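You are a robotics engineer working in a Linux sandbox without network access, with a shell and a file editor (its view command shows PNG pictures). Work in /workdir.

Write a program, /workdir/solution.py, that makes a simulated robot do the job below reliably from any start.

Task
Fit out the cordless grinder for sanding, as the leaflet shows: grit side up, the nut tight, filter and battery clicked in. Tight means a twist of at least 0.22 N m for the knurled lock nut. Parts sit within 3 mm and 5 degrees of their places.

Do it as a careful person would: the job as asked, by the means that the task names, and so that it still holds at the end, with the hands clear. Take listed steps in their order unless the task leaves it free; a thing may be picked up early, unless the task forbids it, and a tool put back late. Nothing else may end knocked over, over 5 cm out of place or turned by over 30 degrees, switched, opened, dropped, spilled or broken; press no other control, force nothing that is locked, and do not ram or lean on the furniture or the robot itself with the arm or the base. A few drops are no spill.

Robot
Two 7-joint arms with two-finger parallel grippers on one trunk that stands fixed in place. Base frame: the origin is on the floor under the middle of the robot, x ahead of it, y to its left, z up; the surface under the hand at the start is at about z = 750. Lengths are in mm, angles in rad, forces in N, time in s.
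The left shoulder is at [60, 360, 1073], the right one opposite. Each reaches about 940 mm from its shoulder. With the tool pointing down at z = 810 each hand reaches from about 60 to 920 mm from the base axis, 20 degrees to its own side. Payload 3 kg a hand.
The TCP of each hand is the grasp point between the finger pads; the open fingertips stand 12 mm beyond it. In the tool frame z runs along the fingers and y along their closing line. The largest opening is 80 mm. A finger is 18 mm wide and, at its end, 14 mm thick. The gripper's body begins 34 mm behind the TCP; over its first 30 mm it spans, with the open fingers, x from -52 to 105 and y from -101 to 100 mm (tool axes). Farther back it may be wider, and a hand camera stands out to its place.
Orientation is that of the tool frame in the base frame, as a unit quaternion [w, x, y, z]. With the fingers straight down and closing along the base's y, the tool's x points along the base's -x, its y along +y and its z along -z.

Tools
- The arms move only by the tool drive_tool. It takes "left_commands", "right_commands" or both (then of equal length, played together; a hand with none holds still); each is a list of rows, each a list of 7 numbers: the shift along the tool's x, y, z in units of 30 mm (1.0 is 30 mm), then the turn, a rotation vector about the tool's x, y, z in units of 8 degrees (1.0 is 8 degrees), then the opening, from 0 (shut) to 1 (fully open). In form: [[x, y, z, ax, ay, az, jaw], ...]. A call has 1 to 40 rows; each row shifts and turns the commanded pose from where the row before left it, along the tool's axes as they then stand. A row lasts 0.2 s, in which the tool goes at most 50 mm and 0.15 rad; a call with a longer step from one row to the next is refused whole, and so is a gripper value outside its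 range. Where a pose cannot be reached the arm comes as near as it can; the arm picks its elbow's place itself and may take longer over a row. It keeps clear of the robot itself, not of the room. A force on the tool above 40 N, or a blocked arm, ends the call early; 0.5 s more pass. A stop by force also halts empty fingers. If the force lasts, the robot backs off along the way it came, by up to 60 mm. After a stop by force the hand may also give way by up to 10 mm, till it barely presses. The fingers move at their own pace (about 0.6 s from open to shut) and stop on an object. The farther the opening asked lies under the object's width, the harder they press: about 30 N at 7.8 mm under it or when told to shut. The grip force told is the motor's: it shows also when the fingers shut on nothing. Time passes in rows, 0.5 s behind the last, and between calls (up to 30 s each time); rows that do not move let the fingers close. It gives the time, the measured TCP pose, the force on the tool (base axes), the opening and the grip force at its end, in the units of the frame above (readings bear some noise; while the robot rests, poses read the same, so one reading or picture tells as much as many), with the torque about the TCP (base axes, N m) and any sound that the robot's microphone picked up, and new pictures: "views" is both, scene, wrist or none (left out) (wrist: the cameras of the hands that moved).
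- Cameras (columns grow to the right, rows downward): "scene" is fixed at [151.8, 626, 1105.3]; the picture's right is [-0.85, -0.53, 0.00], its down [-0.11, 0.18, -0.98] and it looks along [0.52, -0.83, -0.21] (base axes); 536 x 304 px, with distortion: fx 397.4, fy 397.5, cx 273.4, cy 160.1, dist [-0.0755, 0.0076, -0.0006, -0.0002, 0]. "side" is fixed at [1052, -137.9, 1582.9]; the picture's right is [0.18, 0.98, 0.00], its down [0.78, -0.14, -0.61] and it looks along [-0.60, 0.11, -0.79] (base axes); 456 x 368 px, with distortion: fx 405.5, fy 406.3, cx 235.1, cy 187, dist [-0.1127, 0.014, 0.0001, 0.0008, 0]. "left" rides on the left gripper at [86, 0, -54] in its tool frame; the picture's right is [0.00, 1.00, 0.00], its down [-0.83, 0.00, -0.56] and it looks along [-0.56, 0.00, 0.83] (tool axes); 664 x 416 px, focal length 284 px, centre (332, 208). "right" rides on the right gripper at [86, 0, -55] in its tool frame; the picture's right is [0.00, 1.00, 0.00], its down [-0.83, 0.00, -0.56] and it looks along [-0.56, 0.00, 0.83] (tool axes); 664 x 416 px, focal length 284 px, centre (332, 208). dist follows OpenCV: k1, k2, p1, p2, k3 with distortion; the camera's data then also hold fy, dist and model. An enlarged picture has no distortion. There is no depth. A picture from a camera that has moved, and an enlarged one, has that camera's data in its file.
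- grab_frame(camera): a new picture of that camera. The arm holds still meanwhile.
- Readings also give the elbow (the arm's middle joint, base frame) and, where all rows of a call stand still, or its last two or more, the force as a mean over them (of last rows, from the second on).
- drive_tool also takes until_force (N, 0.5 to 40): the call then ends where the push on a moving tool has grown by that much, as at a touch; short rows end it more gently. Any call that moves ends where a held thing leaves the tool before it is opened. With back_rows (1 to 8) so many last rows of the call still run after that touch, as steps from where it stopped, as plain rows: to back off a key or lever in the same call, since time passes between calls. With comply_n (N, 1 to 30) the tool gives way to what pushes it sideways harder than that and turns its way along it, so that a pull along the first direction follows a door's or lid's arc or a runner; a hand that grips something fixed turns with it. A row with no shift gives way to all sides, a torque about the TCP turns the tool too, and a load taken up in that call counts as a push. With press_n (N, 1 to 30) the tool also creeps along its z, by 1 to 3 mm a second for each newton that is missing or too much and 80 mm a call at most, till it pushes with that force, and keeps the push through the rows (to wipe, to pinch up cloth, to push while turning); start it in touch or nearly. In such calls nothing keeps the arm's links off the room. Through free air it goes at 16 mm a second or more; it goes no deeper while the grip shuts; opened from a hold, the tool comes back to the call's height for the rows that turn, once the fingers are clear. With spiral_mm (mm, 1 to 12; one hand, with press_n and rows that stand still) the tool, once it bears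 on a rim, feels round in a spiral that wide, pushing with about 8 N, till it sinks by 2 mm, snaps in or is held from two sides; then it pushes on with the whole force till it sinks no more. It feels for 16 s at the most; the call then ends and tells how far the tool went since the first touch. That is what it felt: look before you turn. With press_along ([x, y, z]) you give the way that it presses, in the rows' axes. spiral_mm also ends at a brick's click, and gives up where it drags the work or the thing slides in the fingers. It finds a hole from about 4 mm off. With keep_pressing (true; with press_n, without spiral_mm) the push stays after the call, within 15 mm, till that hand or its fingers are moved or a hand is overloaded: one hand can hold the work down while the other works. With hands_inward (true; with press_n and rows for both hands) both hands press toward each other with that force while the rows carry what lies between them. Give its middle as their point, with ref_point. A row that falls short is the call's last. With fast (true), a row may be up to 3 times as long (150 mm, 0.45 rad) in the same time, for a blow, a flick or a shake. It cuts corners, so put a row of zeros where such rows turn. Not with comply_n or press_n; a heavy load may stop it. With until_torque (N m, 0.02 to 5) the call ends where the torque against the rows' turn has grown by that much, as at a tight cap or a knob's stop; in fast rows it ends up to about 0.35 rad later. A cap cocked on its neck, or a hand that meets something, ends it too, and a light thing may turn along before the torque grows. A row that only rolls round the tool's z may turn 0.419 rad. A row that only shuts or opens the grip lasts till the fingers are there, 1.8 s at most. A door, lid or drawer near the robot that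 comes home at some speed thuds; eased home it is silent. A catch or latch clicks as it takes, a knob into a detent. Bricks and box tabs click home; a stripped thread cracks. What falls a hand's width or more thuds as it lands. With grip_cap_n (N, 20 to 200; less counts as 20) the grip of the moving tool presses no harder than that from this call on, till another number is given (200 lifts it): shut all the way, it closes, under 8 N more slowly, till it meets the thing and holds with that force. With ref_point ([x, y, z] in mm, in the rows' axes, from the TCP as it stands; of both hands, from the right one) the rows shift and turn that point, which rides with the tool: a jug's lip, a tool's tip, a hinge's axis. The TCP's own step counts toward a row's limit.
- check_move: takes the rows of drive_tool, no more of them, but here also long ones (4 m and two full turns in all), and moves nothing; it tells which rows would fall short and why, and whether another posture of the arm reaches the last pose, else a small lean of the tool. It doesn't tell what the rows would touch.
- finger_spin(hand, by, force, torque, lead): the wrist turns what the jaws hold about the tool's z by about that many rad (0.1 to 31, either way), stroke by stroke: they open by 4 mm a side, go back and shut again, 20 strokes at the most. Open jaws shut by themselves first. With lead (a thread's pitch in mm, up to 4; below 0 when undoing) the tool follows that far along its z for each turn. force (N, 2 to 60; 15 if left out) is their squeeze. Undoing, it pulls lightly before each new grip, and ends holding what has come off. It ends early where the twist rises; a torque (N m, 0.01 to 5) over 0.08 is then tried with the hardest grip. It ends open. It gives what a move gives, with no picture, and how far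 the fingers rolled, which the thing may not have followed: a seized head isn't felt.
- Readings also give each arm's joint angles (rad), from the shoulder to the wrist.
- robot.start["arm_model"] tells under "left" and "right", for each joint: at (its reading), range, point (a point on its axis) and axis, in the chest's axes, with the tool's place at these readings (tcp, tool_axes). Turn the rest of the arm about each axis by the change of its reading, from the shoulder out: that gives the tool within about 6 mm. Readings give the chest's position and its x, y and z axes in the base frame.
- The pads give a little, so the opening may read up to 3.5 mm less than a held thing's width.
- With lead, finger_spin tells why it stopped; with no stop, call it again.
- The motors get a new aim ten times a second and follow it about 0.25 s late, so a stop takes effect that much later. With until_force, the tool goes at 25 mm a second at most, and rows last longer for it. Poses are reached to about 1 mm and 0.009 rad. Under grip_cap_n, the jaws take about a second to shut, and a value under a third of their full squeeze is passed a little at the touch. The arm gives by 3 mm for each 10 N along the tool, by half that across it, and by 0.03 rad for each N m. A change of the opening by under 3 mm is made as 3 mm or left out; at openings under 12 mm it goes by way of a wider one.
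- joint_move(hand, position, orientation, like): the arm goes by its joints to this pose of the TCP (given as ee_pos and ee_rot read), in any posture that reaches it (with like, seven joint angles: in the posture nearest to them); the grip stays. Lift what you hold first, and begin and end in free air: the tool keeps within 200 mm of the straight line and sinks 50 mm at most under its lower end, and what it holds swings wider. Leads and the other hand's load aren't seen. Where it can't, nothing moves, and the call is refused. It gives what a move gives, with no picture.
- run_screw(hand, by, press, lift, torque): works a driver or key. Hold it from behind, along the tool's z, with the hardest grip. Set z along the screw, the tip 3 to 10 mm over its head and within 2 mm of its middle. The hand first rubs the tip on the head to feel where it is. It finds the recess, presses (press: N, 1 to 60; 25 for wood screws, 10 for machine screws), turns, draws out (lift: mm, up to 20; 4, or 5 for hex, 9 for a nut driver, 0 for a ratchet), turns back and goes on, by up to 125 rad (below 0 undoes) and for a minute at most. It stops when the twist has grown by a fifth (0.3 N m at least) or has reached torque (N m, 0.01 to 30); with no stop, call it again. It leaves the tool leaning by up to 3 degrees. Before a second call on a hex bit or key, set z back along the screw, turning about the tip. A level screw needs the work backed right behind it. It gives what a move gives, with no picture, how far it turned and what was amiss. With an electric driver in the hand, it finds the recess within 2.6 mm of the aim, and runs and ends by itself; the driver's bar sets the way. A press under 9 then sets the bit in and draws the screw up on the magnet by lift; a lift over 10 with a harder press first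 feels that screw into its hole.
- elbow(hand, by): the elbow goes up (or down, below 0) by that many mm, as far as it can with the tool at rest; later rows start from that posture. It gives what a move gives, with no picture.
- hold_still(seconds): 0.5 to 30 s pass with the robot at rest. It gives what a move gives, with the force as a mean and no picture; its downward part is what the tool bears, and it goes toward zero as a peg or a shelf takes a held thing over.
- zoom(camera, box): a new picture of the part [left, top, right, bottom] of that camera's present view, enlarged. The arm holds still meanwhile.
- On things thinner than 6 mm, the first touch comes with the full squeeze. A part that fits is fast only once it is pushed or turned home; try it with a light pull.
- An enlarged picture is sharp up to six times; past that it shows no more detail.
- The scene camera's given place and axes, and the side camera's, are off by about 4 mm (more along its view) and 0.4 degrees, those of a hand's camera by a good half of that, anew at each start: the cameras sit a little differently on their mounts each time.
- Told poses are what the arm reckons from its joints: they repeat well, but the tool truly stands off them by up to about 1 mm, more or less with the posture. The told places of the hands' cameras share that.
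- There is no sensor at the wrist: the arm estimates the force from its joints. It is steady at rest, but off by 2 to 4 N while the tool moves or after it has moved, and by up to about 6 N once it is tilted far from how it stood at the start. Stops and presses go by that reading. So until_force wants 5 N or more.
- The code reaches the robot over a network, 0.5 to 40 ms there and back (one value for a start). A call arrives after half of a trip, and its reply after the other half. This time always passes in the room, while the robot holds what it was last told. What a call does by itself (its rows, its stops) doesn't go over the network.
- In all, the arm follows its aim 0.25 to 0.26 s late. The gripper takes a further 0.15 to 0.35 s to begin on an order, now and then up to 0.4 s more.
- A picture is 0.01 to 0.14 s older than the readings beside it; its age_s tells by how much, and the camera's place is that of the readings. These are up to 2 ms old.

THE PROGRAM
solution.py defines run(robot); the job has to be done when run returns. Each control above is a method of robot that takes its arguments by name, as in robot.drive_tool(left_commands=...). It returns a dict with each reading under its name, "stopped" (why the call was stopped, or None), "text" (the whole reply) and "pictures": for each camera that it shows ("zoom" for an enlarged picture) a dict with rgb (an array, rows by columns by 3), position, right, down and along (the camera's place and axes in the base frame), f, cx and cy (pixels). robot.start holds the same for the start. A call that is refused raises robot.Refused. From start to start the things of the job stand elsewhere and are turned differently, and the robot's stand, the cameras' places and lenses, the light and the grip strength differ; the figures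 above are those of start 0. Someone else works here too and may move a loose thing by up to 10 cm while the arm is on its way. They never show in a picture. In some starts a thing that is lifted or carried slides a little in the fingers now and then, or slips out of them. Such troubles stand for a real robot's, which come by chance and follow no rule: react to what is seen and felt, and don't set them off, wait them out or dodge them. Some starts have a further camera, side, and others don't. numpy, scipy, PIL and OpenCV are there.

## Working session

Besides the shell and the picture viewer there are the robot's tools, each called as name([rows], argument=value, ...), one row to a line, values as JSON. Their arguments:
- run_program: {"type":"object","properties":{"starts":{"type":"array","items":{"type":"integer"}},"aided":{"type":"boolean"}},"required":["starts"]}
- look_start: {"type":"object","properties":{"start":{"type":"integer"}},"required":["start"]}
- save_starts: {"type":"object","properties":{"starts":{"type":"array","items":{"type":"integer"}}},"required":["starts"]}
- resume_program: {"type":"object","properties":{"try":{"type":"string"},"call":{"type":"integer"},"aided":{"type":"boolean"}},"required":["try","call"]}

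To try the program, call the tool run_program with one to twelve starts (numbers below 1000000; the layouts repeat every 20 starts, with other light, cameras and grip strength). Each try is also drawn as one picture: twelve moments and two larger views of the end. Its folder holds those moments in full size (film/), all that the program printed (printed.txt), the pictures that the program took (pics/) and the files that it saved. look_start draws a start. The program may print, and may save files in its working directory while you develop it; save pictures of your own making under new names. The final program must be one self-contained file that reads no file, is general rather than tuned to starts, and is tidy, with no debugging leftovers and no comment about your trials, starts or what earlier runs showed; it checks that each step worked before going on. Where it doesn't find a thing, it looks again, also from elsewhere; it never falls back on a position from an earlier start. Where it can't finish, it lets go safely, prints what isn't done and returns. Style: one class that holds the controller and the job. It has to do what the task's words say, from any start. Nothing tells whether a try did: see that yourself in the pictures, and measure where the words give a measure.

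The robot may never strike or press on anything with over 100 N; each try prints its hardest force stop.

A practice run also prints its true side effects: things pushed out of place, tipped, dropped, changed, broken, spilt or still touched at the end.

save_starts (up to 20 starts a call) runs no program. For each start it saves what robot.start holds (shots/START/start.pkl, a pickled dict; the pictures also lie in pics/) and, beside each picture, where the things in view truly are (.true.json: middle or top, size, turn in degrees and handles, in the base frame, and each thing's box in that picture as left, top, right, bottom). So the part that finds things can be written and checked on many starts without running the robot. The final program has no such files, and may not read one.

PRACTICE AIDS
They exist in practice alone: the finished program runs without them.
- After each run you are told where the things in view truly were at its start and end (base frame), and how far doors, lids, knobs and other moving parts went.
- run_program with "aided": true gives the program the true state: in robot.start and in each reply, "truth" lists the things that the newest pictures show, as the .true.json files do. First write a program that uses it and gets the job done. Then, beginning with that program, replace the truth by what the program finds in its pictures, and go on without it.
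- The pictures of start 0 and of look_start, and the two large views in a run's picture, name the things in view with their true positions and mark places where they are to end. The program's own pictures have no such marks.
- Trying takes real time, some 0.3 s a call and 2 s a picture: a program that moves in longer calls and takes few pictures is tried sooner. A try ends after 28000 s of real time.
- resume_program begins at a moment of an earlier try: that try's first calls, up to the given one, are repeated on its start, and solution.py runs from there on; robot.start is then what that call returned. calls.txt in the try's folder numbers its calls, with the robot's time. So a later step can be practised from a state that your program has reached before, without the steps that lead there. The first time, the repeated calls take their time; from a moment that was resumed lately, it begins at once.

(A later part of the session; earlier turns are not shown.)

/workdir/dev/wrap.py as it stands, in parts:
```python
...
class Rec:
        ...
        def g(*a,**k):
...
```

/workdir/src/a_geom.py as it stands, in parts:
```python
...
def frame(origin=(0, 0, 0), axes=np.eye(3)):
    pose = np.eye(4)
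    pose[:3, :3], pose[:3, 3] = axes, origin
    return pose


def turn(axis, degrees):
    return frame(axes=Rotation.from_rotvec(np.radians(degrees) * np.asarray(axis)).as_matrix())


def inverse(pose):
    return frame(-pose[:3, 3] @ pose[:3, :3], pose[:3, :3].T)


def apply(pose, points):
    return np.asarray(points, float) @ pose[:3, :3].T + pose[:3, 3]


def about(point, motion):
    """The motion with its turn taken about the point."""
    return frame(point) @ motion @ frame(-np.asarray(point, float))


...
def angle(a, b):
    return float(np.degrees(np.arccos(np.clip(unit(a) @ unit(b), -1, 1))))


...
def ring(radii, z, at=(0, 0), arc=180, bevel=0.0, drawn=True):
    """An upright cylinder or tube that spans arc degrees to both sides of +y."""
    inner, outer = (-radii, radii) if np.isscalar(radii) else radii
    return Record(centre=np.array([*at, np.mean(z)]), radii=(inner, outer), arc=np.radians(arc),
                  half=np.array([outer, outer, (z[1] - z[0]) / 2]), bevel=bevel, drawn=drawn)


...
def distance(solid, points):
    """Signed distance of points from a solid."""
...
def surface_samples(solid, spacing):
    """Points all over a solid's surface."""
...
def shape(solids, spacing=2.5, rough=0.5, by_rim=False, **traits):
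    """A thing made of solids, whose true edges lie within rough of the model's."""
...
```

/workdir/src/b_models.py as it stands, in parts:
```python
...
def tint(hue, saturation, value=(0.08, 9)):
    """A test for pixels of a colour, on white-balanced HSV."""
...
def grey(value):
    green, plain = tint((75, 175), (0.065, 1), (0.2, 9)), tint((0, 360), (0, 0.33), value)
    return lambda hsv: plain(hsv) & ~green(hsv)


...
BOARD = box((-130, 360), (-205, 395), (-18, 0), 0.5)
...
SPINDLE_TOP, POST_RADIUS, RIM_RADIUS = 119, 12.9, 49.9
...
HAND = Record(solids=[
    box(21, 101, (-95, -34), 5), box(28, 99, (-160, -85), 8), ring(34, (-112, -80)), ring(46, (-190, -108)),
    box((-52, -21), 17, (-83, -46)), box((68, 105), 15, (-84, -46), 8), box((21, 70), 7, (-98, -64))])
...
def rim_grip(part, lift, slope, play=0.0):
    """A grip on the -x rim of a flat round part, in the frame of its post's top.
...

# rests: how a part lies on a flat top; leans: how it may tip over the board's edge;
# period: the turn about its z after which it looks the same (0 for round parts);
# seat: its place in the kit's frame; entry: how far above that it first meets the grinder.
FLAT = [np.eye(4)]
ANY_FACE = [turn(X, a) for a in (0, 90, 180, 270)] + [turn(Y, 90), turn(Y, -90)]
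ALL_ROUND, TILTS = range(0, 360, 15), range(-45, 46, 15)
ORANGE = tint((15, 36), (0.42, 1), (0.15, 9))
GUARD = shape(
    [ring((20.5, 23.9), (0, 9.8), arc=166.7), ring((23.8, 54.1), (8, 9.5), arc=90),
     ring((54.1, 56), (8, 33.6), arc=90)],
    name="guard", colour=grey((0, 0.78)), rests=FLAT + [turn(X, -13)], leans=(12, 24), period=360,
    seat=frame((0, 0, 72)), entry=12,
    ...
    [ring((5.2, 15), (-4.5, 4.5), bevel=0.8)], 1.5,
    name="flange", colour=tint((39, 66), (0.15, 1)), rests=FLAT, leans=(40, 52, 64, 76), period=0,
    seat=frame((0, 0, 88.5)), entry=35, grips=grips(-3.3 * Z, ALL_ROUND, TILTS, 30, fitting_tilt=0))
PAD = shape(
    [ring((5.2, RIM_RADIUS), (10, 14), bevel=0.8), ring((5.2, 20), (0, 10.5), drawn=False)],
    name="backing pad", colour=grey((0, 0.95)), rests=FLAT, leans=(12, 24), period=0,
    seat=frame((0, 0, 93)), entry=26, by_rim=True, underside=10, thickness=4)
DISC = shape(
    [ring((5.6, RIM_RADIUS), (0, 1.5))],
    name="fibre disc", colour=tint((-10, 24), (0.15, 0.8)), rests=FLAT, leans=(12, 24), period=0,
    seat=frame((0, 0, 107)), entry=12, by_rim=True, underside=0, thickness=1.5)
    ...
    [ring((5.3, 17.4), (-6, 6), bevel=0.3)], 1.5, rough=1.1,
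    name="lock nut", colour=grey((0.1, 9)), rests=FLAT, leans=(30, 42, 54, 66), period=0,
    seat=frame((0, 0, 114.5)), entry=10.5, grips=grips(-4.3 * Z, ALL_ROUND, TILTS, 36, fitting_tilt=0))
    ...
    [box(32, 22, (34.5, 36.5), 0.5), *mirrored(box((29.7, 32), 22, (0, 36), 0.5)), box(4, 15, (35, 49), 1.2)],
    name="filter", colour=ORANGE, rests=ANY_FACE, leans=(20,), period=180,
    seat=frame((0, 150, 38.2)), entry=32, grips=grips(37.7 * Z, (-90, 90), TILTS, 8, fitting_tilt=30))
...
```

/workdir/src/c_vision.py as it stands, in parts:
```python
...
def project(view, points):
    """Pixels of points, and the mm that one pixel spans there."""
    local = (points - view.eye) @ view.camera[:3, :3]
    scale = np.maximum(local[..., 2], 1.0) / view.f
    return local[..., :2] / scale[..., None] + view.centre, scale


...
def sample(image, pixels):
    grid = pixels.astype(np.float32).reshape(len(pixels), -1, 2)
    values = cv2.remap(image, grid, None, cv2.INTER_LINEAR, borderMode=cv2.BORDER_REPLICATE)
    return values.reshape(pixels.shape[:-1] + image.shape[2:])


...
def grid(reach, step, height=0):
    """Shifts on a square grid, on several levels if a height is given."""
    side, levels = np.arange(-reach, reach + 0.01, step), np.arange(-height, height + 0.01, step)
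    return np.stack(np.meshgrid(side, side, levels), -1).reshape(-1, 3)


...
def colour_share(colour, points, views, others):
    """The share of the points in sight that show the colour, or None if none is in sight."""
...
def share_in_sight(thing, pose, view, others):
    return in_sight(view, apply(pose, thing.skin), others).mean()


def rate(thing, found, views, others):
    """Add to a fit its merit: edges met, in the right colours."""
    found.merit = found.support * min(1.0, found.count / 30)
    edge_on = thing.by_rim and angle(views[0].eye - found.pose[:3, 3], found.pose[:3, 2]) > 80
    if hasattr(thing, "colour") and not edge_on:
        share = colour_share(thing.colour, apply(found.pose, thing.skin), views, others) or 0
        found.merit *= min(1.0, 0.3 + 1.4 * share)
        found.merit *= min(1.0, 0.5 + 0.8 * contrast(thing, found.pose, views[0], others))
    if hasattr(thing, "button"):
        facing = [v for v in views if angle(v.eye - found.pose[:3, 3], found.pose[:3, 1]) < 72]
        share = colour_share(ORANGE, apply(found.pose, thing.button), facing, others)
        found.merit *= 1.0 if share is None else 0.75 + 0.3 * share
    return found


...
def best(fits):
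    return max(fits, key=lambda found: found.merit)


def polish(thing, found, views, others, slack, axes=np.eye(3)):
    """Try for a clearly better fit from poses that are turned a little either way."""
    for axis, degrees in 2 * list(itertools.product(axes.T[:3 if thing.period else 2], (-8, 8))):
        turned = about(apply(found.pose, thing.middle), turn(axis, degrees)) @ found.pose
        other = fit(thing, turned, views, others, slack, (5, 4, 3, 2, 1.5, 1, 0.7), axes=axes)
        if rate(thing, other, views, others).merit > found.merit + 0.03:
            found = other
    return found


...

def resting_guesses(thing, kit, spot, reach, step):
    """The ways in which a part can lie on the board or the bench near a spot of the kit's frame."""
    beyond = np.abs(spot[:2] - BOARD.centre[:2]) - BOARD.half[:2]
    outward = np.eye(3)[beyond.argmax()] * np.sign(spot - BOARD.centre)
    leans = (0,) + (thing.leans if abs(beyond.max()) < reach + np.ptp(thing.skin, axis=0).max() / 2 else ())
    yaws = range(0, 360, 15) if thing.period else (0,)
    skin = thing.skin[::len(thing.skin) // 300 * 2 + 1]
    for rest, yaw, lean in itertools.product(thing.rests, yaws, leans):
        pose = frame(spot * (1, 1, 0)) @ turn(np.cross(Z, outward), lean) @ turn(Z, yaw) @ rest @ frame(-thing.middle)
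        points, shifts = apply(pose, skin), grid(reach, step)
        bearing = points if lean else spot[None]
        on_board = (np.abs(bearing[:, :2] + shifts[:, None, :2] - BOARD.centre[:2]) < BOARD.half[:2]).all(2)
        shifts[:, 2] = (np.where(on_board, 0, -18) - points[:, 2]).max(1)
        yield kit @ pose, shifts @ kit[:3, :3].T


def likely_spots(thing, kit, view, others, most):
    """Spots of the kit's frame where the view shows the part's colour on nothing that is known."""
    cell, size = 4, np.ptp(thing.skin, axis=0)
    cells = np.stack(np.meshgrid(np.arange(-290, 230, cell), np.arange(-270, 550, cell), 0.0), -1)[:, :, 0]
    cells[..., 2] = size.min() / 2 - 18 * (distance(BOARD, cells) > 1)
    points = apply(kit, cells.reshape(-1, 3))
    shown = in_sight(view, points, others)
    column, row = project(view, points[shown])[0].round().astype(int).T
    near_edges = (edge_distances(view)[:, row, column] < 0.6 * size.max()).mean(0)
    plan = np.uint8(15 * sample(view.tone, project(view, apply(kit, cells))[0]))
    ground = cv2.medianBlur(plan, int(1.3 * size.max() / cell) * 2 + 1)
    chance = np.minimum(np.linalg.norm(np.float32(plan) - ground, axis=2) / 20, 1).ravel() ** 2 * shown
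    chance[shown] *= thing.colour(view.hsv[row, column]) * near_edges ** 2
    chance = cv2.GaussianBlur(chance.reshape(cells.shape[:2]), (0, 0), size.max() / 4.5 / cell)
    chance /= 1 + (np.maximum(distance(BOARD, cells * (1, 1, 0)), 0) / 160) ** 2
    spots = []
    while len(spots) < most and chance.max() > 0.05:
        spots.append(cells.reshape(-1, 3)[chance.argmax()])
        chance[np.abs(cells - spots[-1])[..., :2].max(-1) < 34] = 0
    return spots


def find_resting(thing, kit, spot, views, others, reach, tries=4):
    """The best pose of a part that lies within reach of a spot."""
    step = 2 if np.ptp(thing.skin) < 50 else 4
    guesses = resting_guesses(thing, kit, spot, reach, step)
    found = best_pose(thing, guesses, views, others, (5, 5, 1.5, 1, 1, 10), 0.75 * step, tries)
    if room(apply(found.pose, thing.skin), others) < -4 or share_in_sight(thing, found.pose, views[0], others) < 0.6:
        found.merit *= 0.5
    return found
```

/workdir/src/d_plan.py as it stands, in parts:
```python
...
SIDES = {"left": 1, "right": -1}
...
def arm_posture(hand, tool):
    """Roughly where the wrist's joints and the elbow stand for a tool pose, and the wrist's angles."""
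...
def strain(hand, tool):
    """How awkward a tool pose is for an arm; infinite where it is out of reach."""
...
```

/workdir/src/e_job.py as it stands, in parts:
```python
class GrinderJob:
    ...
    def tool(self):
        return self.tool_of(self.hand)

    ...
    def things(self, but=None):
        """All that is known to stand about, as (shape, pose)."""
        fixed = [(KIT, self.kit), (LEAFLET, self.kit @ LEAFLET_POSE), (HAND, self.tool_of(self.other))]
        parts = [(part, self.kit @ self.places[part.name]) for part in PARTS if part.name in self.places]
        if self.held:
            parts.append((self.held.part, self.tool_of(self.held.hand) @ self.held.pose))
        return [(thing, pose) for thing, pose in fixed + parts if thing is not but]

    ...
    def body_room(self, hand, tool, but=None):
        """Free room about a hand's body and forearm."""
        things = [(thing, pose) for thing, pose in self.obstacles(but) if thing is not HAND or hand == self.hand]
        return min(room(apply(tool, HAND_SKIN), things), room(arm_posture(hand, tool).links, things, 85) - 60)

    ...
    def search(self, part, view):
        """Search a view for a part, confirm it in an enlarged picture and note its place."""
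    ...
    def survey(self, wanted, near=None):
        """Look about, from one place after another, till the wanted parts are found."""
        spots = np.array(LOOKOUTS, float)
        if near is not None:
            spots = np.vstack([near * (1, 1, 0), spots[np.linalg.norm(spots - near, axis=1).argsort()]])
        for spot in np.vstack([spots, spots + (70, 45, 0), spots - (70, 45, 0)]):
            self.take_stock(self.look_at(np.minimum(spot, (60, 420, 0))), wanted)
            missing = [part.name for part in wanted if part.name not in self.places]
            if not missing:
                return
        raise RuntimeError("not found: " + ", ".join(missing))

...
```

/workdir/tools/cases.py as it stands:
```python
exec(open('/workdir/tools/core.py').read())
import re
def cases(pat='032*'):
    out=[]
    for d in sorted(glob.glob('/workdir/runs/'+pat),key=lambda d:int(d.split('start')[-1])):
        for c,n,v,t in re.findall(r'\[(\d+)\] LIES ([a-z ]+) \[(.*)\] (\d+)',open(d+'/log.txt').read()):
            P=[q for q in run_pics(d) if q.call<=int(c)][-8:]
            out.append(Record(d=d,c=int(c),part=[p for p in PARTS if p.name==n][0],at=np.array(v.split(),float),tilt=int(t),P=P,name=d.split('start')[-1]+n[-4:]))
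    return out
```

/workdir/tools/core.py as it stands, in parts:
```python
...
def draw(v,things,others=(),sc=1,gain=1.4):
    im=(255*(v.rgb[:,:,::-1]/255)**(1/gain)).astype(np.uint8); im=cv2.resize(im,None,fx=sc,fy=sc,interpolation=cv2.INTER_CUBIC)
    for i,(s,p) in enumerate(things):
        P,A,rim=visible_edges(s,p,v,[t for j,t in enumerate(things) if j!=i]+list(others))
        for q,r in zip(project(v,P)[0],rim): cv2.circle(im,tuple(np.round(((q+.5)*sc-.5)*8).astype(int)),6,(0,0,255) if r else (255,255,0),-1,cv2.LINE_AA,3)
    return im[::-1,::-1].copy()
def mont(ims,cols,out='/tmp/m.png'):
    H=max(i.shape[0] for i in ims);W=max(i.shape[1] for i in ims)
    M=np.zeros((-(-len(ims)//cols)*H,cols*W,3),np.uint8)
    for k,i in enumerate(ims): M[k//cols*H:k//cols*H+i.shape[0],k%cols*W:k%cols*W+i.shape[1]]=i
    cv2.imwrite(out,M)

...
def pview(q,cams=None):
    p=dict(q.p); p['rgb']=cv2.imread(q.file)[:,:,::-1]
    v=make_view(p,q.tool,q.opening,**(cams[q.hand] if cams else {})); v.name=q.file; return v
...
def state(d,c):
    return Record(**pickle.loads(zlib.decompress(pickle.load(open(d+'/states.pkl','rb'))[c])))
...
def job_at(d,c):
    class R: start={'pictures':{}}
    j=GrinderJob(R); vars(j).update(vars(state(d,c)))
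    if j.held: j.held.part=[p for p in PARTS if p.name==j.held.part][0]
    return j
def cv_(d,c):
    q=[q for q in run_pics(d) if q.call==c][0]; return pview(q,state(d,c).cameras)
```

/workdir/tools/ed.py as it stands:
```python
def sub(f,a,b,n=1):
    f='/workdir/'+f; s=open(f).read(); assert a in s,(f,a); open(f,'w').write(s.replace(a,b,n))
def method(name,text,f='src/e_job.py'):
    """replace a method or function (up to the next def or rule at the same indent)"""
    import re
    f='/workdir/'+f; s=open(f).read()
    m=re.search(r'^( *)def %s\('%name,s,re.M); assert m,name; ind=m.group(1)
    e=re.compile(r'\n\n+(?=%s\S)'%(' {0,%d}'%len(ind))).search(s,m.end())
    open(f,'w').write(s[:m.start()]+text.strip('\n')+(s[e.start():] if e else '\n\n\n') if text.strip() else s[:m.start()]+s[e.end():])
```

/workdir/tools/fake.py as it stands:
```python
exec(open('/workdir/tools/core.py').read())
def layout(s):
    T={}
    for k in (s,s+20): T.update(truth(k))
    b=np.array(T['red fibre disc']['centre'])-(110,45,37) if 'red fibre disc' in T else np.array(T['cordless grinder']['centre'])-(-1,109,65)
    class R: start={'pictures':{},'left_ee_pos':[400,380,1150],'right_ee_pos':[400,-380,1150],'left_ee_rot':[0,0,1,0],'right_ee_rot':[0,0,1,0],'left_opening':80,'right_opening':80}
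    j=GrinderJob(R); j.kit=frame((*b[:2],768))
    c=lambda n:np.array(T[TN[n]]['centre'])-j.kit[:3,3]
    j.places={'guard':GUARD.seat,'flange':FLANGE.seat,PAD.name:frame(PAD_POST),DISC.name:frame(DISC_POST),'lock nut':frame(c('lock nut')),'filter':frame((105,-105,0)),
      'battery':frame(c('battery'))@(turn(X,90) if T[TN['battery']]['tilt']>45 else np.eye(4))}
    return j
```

View /tmp/m.png

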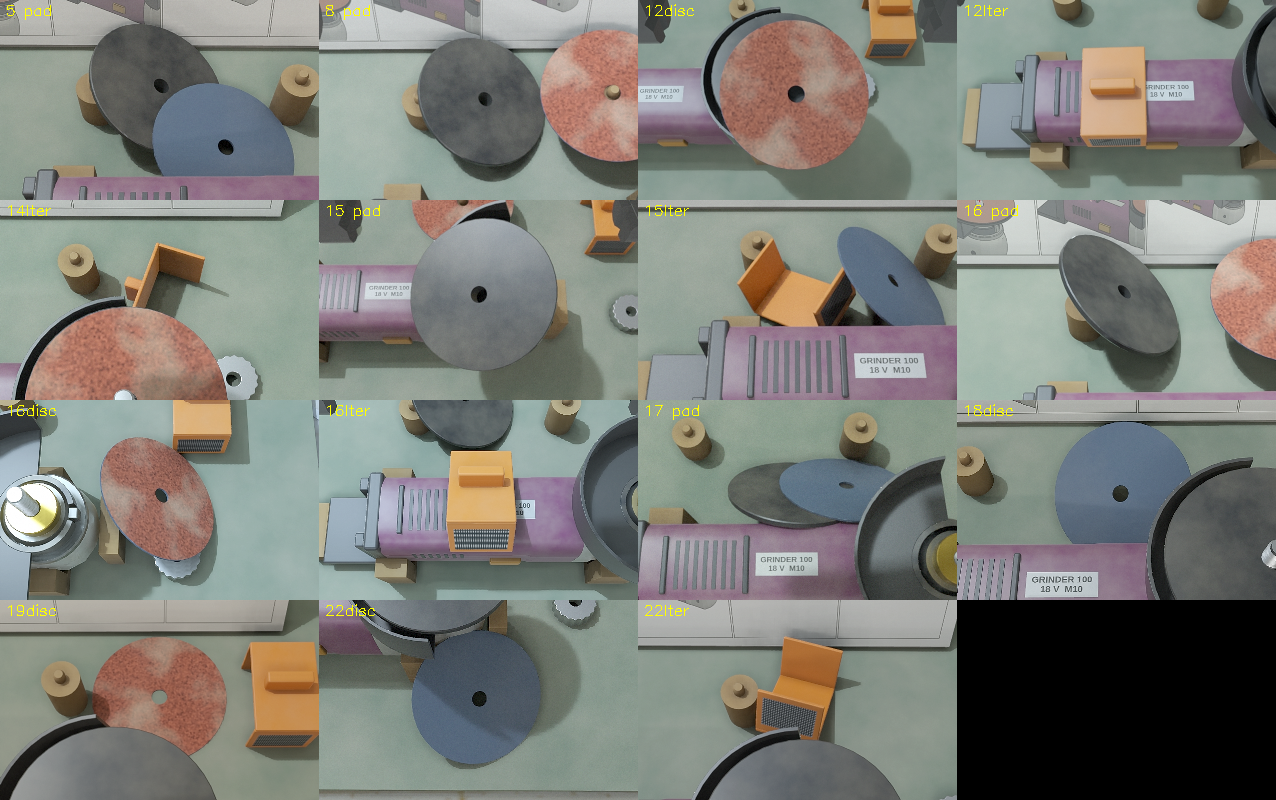

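```bash
cd /workdir && cat > /tmp/a.py <<'E'
exec(open('/workdir/tools/cases.py').read())
ims=[]
for r in ('031_start1','031_start9'):
    d='runs/'+r; c=int(re.search(r'take_by_rim back.*?\[(\d+)\] +sight_held',open(d+'/log.txt').read(),re.S).group(1))
    v=cv_(d,c+1); j=job_at(d,c+1); PAD.solids[1].drawn=True; P2=shape(PAD.solids)
    ims.append(draw(v,[(P2,j.tool@j.held.pose)],sc=.9))
mont(ims,2)
for c in cases():
    if c.part is DISC and c.tilt>90 or c.name=='17 pad':
        s=state(c.d,c.P[3].call); v=pview(c.P[3],s.cameras); p=project(v,apply(s.kit,c.at+(grid(12,6) if c.part is DISC else grid(8,4)+(10,-50,0))))[0]
        print(c.name,np.percentile(sample(v.hsv,p),(20,50,80),axis=0).T.round(2).tolist())
E
python3 /tmp/a.py
```

```text
17 pad [[214.4, 214.86, 215.46], [0.33, 0.35, 0.37], [0.4, 0.42, 0.43]]
18disc [[214.88, 215.84, 216.26], [0.32, 0.34, 0.37], [0.48, 0.52, 0.54]]
22disc [[213.73, 215.45, 216.94], [0.27, 0.3, 0.32], [0.3, 0.31, 0.32]]
```

View /tmp/m.png

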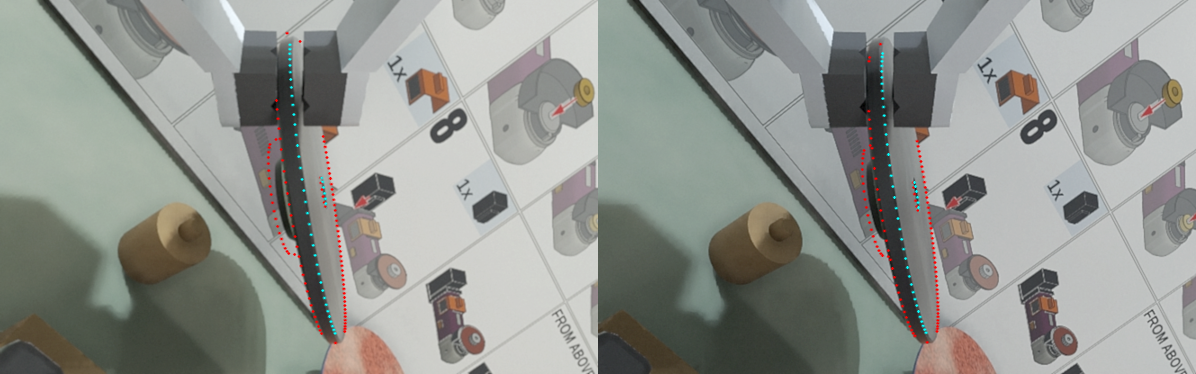

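```bash
cd /workdir && cp -r src /tmp/src_before_search && cat > /tmp/e.py <<'E'
exec(open('/workdir/tools/ed.py').read())
V='src/c_vision.py'; M='src/b_models.py'; J='src/e_job.py'
sub(M,'''    [ring((5.2, RIM_RADIUS), (10, 14), bevel=0.8), ring((5.2, 20), (0, 10.5), drawn=False)],
    name="backing pad", colour=grey((0, 0.95)), rests=FLAT, leans=(12, 24), period=0,''',
'''    [ring((5.2, RIM_RADIUS), (10, 14), bevel=0.8), ring((5.2, 15), (0, 3), bevel=0.5),
     *(ring((5.2, radius), (z, 10.5), drawn=False) for radius, z in ((22, 4), (31, 6), (40, 8)))],
    name="backing pad", colour=grey((0, 0.95)), rests=EITHER_FACE, leans=ANY_LEAN, period=0,''')
sub(M,'''colour=tint((-10, 24), (0.15, 0.8)), rests=FLAT, leans=(12, 24), period=0,''','''colour=lambda hsv: GRIT(hsv) | BACKING(hsv), rests=EITHER_FACE, leans=ANY_LEAN, period=0,''')
sub(M,'''FLAT = [np.eye(4)]
''','''FLAT, EITHER_FACE, ANY_LEAN = [np.eye(4)], [np.eye(4), turn(X, 180)], range(10, 81, 10)
''')
sub(M,'''GUARD = shape(''','''GRIT, BACKING = tint((-10, 24), (0.15, 0.8)), tint((195, 235), (0.17, 0.7))
GUARD = shape(''')
sub(M,"leans=(40, 52, 64, 76)","leans=ANY_LEAN"); sub(M,"leans=(30, 42, 54, 66)","leans=ANY_LEAN")
sub(M,"how it may tip over the board's edge","how it may tip over an edge")
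sub(V,'''        share = colour_share(thing.colour, apply''','''        face = GRIT if apply(inverse(found.pose), views[0].eye)[2] > 0 else BACKING
        share = colour_share(face if thing is DISC else thing.colour, apply''')
method('resting_guesses','''
def relief(kit, things):
    """A function that tells how high the bench and the things on it are at points of the kit's frame."""
    def cell(points):
        x, y = (np.clip(points[..., i] / 3 + 200.5, 0, 449).astype(int) for i in (0, 1))
        return x, y

    heights = np.full((450, 450), -18, np.float32)
    for thing, pose in things:
        if not hasattr(thing, "fine_skin"):
            thing.fine_skin = np.vstack([surface_samples(solid, 3) for solid in thing.solids])
        points = apply(inverse(kit) @ pose, thing.fine_skin)
        np.maximum.at(heights, cell(points), np.float32(points[:, 2]))
    heights = cv2.morphologyEx(heights, cv2.MORPH_CLOSE, np.ones((3, 3)))
    return lambda points: heights[cell(points)]


def resting_guesses(thing, kit, ground, spot, reach, step):
    """The ways in which a part can lie near a spot of the kit's frame: leaning where that lowers it."""
    skin = thing.skin[::len(thing.skin) // (900 if thing.by_rim else 300) * 2 + 1]
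    around = ground(spot + grid(reach + np.ptp(skin, axis=0).max() / 2, 3))
    leans = [np.eye(4)] + [turn(turn(Z, way)[:3, 0], lean) for lean in thing.leans if np.ptp(around) > 4
                           for way in range(0, 360, 15 if thing.by_rim else 45 if thing.period else 30)]
    flat = grid(reach, step)
    for rest, yaw in itertools.product(thing.rests, range(0, thing.period or 1, 15)):
        poses = frame(spot * (1, 1, 0)) @ leans @ turn(Z, yaw) @ rest @ frame(-thing.middle)
        heights = np.array([(ground(points + flat[:, None]) - points[:, 2]).max(1)
                            for points in (apply(pose, skin) for pose in poses)])
        lowest = heights <= np.minimum(heights.min(0) + (0 if thing.period else 2), heights[0] - 2)
        lowest[0] = True
        for pose, height, keep in zip(poses, heights, lowest):
            if keep.any():
                yield kit @ frame(height[keep].mean() * Z) @ pose, (
                    flat[keep] + (height[keep] - height[keep].mean())[:, None] * Z) @ kit[:3, :3].T
''',V)
sub(V,'def likely_spots(thing, kit, view, others, most):','def likely_spots(thing, kit, ground, view, others, most, near=None):')
sub(V,'size.min() / 2 - 18 * (distance(BOARD, cells) > 1)','ground(cells) + size.min() / 2 + 1')
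sub(V,'''    ground = cv2.medianBlur(''','''    behind = cv2.medianBlur(''')
sub(V,'np.float32(plan) - ground','np.float32(plan) - behind')
sub(V,'''    spots = []
''','''    if near is not None:
        chance /= np.sqrt(1 + ((cells - near)[..., :2] ** 2).sum(2) / 100 ** 2)
    spots = []
''')
sub(V,'def find_resting(thing, kit, spot,','def find_resting(thing, kit, ground, spot,')
sub(V,'resting_guesses(thing, kit, spot, reach, step)\n    found','resting_guesses(thing, kit, ground, spot, reach, step)\n    found')
E
python3 /tmp/e.py; cat > tools/t_drop.py <<'E'
exec(open('/workdir/tools/cases.py').read())
ims=[]
for c in cases():
    if len(sys.argv)>1 and c.name not in sys.argv[1:]: continue
    if not (c.tilt or c.name in('19disc','11 pad')): continue
    j=job_at(c.d,c.P[3].call); j.hand=c.P[3].hand; part=c.part; v,z=(pview(q,j.cameras) for q in c.P[2:4]); others=j.things(but=part); o=''
    for k,ths in enumerate(([t for t in others if t[0] is not HAND],others[:2])):
        t=time.time(); g=relief(j.kit,ths); sp=likely_spots(part,j.kit,g,v,others,3,c.at+(20,20,0))
        F=[find_resting(part,j.kit,g,s,[v],others,40 if part.by_rim else 24,12) for s in sp]
        if not F: o+=' | none'; continue
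        f=best(F); at=apply(inverse(j.kit)@f.pose,part.middle)
        f2=polish(part,find_resting(part,j.kit,g,at,[z],others,16,12),[z],others,(5,5,3,10,10,10))
        o+=' | %s %s -> m%.2f e%.1f t%.0f vis%.2f %.0fs'%([int(np.linalg.norm((s-c.at)[:2])) for s in sp],[round(float(x.merit),2) for x in F],f2.merit,np.linalg.norm(apply(inverse(j.kit)@f2.pose,part.middle)-c.at),angle(f2.pose[:3,2],Z),share_in_sight(part,f2.pose,z,others),time.time()-t)
        if k==0: ims.append(draw(z,[(part,f2.pose)],others,sc=.48 if len(sys.argv)<2 else .8))
    print(c.name,c.tilt,o,flush=True)
mont(ims,4 if len(sys.argv)<2 else 2)
E
python3 tools/t_drop.py
```

```text
5 pad 25  | [41, 78, 13] [0.53, 0.52, 0.52] -> m0.62 e92.5 t9 vis0.35 10s | [41, 77, 13] [0.64, 0.52, 0.64] -> m0.67 e4.6 t25 vis0.98 11s
8 pad 23  | [17, 52, 19] [0.57, 0.45, 0.57] -> m0.54 e21.6 t10 vis1.00 10s | [17, 52, 19] [0.79, 0.46, 0.79] -> m0.87 e1.9 t23 vis0.99 8s
11 pad 0  | [37, 76, 73] [0.91, 0.47, 0.5] -> m0.86 e4.4 t0 vis1.00 11s | [37, 76, 73] [0.91, 0.47, 0.5] -> m0.86 e4.4 t0 vis1.00 10s
12disc 15  | [15, 30, 48] [0.92, 0.92, 0.34] -> m0.98 e1.1 t165 vis1.00 11s | [31, 61, 15] [0.37, 0.35, 0.76] -> m0.71 e14.7 t120 vis0.62 10s
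12lter 3  | [3, 33, 38] [0.81, 0.46, 0.64] -> m0.95 e1.3 t3 vis0.88 6s | [3, 33, 38] [0.81, 0.46, 0.64] -> m0.95 e1.3 t3 vis0.88 6s
14lter 90  | [25, 29, 49] [0.59, 0.45, 0.46] -> m0.98 e2.1 t90 vis0.58 6s | [25, 29, 49] [0.93, 0.32, 0.46] -> m0.98 e2.0 t90 vis0.58 7s
15 pad 21  | [11, 48, 24] [0.86, 0.74, 0.86] -> m0.67 e2.8 t11 vis1.00 13s | [65, 100, 27] [0.64, 0.64, 0.55] -> m0.58 e113.1 t98 vis0.95 10s
15lter 163  | [11, 36, 24] [0.57, 0.51, 0.59] -> m0.57 e45.7 t161 vis1.00 7s | [11, 36, 24] [0.57, 0.51, 0.59] -> m0.57 e45.7 t161 vis1.00 7s
16 pad 39  | [40, 4, 81] [0.84, 0.84, 0.47] -> m0.93 e1.5 t39 vis1.00 12s | [40, 4, 79] [0.84, 0.84, 0.46] -> m0.93 e1.5 t39 vis1.00 11s
16disc 38  | [12, 24, 49] [0.92, 0.92, 0.61] -> m0.97 e1.8 t142 vis1.00 11s | [17, 19, 33] [0.92, 0.92, 0.92] -> m0.97 e2.0 t38 vis1.00 11s
16lter 21  | [3, 44, 39] [0.94, 0.6, 0.79] -> m0.94 e0.9 t21 vis0.92 6s | [3, 44, 39] [0.94, 0.6, 0.79] -> m0.94 e0.9 t21 vis0.92 6s
17 pad 46  | [48, 61, 63] [0.53, 0.58, 0.53] -> m0.53 e21.2 t99 vis0.96 14s | [46, 148, 21] [0.6, 0.44, 0.58] -> m0.57 e20.2 t99 vis0.96 13s
18disc 150  | [27, 16, 62] [0.95, 0.95, 0.85] -> m0.97 e0.8 t150 vis0.80 14s | [27, 16, 62] [0.96, 0.96, 0.85] -> m0.97 e0.8 t150 vis0.80 15s
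19disc 0  | [11, 32, 40] [0.91, 0.91, 0.91] -> m0.95 e1.4 t180 vis0.85 15s | [11, 32, 40] [0.91, 0.91, 0.91] -> m0.95 e1.4 t180 vis0.85 15s
22disc 149  | [6, 33, 36] [0.47, 0.47, 0.64] -> m0.94 e112.9 t172 vis0.13 14s | [4, 32, 40] [0.72, 0.72, 0.72] -> m0.72 e4.8 t148 vis0.99 12s
22lter 156  | [18, 20, 30] [0.81, 0.81, 0.61] -> m0.70 e5.1 t75 vis0.75 10s | [18, 20, 30] [0.81, 0.8, 0.61] -> m0.70 e5.1 t75 vis0.75 8s
```

```bash
cd /workdir && cat > /tmp/e.py <<'E'
exec(open('/workdir/tools/ed.py').read())
V='src/c_vision.py'; M='src/b_models.py'; J='src/e_job.py'
sub(M,'BACKING(hsv), rests=EITHER_FACE','BACKING(hsv), rests=FLAT')
sub(V,'''    edge_on = thing.by_rim and angle(views[0].eye - found.pose[:3, 3], found.pose[:3, 2]) > 80
    if hasattr(thing, "colour") and not edge_on:
        face = GRIT if apply(inverse(found.pose), views[0].eye)[2] > 0 else BACKING
        share = colour_share(face if thing is DISC else thing.colour, apply(found.pose, thing.skin), views, others) or 0
''','''    slant = angle(views[0].eye - found.pose[:3, 3], found.pose[:3, 2])
    if hasattr(thing, "colour") and not (thing.by_rim and 80 < slant < 100):
        skin = apply(found.pose, thing.skin)
        share = colour_share(thing.colour, skin, views, others) or 0
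        if thing is DISC and share and (colour_share(GRIT, skin, views, others) > share / 2) != (slant < 90):
            found.pose = found.pose @ about(thing.middle, turn(X, 180))
''')
sub(V,'"""Add to a fit its merit: edges met, in the right colours."""','"""Add to a fit its merit: edges met, in the right colours.  The disc\'s colour tells which face shows."""')
sub(V,'def find_resting(thing, kit, ground, spot,','def find_resting(thing, kit, grounds, spot,')
sub(V,'guesses = resting_guesses(thing, kit, ground, spot, reach, step)','''around = spot + grid(reach + np.ptp(thing.skin) / 2, 3)
    grounds = {ground(around).tobytes(): ground for ground in grounds}.values()
    guesses = (guess for ground in grounds for guess in resting_guesses(thing, kit, ground, spot, reach, step))''')
E
python3 /tmp/e.py; cat > tools/t_drop.py <<'E'
exec(open('/workdir/tools/cases.py').read())
ims=[]; i=int(sys.argv[1]); R={}
for c in cases():
    if len(sys.argv)>2 and c.name.replace(' ','') not in sys.argv[2:]: continue
    if not (c.tilt or c.name in('19disc','11 pad')): continue
    j=job_at(c.d,c.P[i+1].call); j.hand=c.P[i].hand; part=c.part; v,z=(pview(q,j.cameras) for q in c.P[i:i+2]); others=j.things(but=part); o=''
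    t=time.time(); g=[relief(j.kit,ths) for ths in ([t for t in others if t[0] is not HAND],others[:2])]; sp=likely_spots(part,j.kit,g[0],v,others,3,c.at+(20,20,0))
    F=[find_resting(part,j.kit,g,s,[v],others,40 if part.by_rim else 24,12) for s in sp]
    if not F: print(c.name,'none'); continue
    f=best(F); at=apply(inverse(j.kit)@f.pose,part.middle)
    f2=polish(part,find_resting(part,j.kit,g,at,[z],others,16,12),[z],others,(5,5,3,10,10,10))
    o+=' | %s %s -> m%.2f s%.2f e%.1f t%.0f vis%.2f %.0fs'%([int(np.linalg.norm((s-c.at)[:2])) for s in sp],[round(float(x.merit),2) for x in F],f2.merit,f2.support,np.linalg.norm(apply(inverse(j.kit)@f2.pose,part.middle)-c.at),angle(f2.pose[:3,2],Z),share_in_sight(part,f2.pose,z,others),time.time()-t)
    ims.append(draw(z,[(part,f2.pose)],others,sc=.64)); pickle.dump(inverse(j.kit)@f2.pose,open('/tmp/found_%s_%d.pkl'%(c.name.replace(' ',''),i),'wb'))
    print(c.name,c.tilt,o,flush=True)
mont(ims,3)
E
python3 tools/t_drop.py 2 11pad 15pad 15lter 22disc 22lter 8pad
```

```text
8 pad 23  | [17, 52, 19] [0.79, 0.4, 0.79] -> m0.87 s0.87 e1.9 t23 vis0.99 20s
11 pad 0  | [37, 76, 73] [0.91, 0.47, 0.5] -> m0.86 s0.86 e4.4 t0 vis1.00 17s
15 pad 21  | [11, 48, 24] [0.86, 0.74, 0.86] -> m0.67 s0.67 e2.8 t11 vis1.00 21s
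15lter 163  | [11, 36, 24] [0.57, 0.46, 0.55] -> m0.56 s0.57 e45.9 t161 vis1.00 12s
22disc 149  | [6, 33, 36] [0.73, 0.73, 0.73] -> m0.94 s0.94 e2.4 t149 vis0.97 14s
22lter 156  | [18, 20, 30] [0.81, 0.81, 0.61] -> m0.70 s0.70 e5.1 t75 vis0.75 12s
```

View /tmp/m.png

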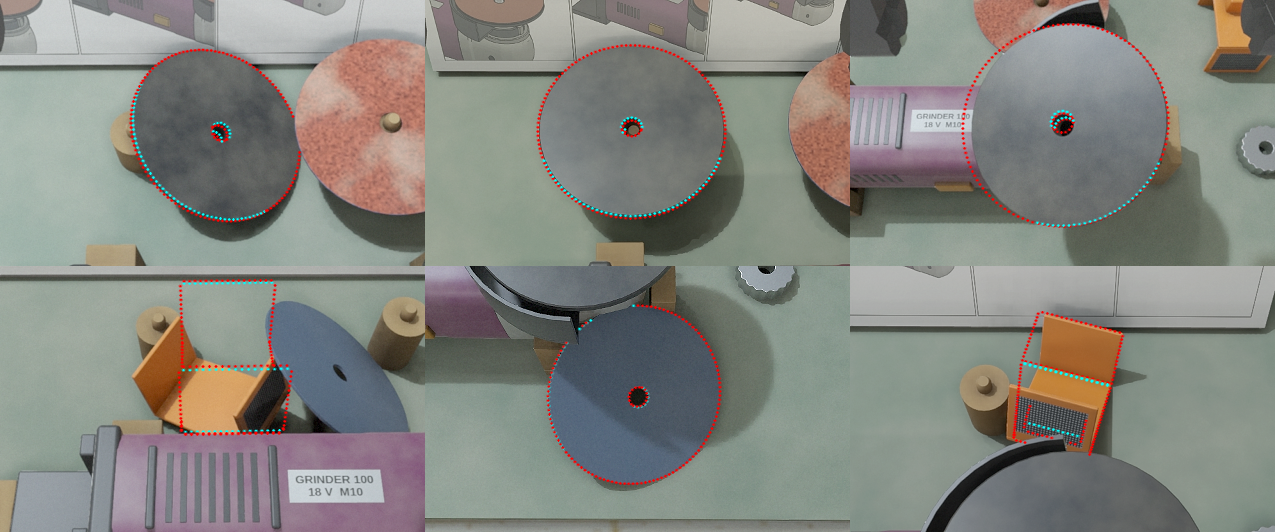

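```bash
cd /workdir && cat > /tmp/e.py <<'E'
exec(open('/workdir/tools/ed.py').read())
V='src/c_vision.py'; M='src/b_models.py'; J='src/e_job.py'
sub(M,'colour=ORANGE, rests=ANY_FACE,','colour=ORANGE, rests=ANY_FACE + [turn(Y, 156), turn(Y, 204)],')
sub(M,'rests=FLAT + [turn(X, -13)]','rests=[turn(X, a) for a in (0, -13, -90, 180)]')
sub(V,'(0 if thing.period else 2)','(0 if thing.period else np.ptp(skin) / 20)')
sub(V,'''    for axis, degrees in 2 * list(itertools.product(axes.T[:3 if thing.period else 2], (-8, 8))):''','''    for degrees, axis in itertools.product((-16, 16, -8, 8, -8, 8), axes.T[:3 if thing.period else 2]):''')
E
python3 /tmp/e.py; (python3 tools/t_drop.py 2 > /tmp/o2.txt &) ; cat > /tmp/a.py <<'E'
exec(open('/workdir/tools/fake.py').read())
for s in (0,3,10):
  j=layout(s); del j.places[PAD.name], j.places[DISC.name]
  for hand in SIDES:
    j.hand=hand
    for fl in (0,180):
      for part,sk in ((DISC,10),(PAD,0)):
        o=''
        for side in range(15,166,10):
            t=j.kit@part.seat@turn(Z,side)@frame((16 if part is DISC else 0)*Z)@rim_grip(part,0,sk).pose@turn(Z,fl); a=arm_posture(hand,t)
            if strain(hand,t)<np.inf: o+=' %d:r%.0f s%.0f'%(side,j.body_room(hand,t,part),strain(hand,t))
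        if s==0 or part is DISC: print(s,hand,fl,part.name[-4:],o)
E
python3 /tmp/a.py
```

```text
0 left 0 disc  15:r25 s0 25:r25 s0 35:r25 s3
0 left 0  pad  15:r4 s0 25:r4 s1 35:r4 s5
0 left 180 disc  15:r25 s1 25:r25 s1 35:r25 s4
0 left 180  pad  15:r4 s1 25:r4 s1 35:r4 s5
0 right 0 disc  15:r25 s0 25:r25 s0 35:r25 s0 45:r25 s0 55:r25 s0 65:r25 s0 75:r25 s0 85:r25 s0 95:r24 s0 105:r19 s0 115:r2 s0 125:r-3 s0 135:r-3 s2 145:r-4 s5
0 right 0  pad  15:r4 s0 25:r4 s0 35:r4 s0 45:r4 s0 55:r4 s0 65:r4 s0 75:r4 s0 85:r4 s0 95:r-6 s0 105:r-4 s0 115:r-5 s0 125:r-2 s0 135:r-3 s4
0 right 180 disc  15:r25 s2 25:r25 s3 35:r25 s3
0 right 180  pad  15:r4 s2 25:r4 s2 35:r4 s3 45:r4 s3
3 left 0 disc  15:r25 s0 25:r25 s0 35:r25 s0 45:r25 s0 55:r25 s0 65:r25 s3
3 left 180 disc  15:r25 s1 25:r25 s1 35:r25 s1 45:r25 s1 55:r25 s1 65:r25 s3
3 right 0 disc  15:r25 s1 25:r25 s0 35:r25 s0 45:r25 s0 55:r25 s0 65:r25 s0 75:r25 s0 85:r22 s0 95:r20 s0 105:r19 s0 115:r2 s0 125:r-3 s3
3 right 180 disc  15:r25 s0 25:r25 s1 35:r25 s2 45:r25 s4
10 left 0 disc  15:r25 s0 25:r25 s0 35:r25 s2
10 left 180 disc  15:r25 s1 25:r25 s1 35:r25 s2
10 right 0 disc  15:r25 s0 25:r25 s0 35:r25 s0 45:r23 s0 55:r20 s0 65:r20 s0 75:r20 s0 85:r20 s0 95:r23 s0 105:r19 s0 115:r2 s0 125:r-3 s2
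10 right 180 disc  15:r25 s1 25:r25 s2 35:r25 s3
```

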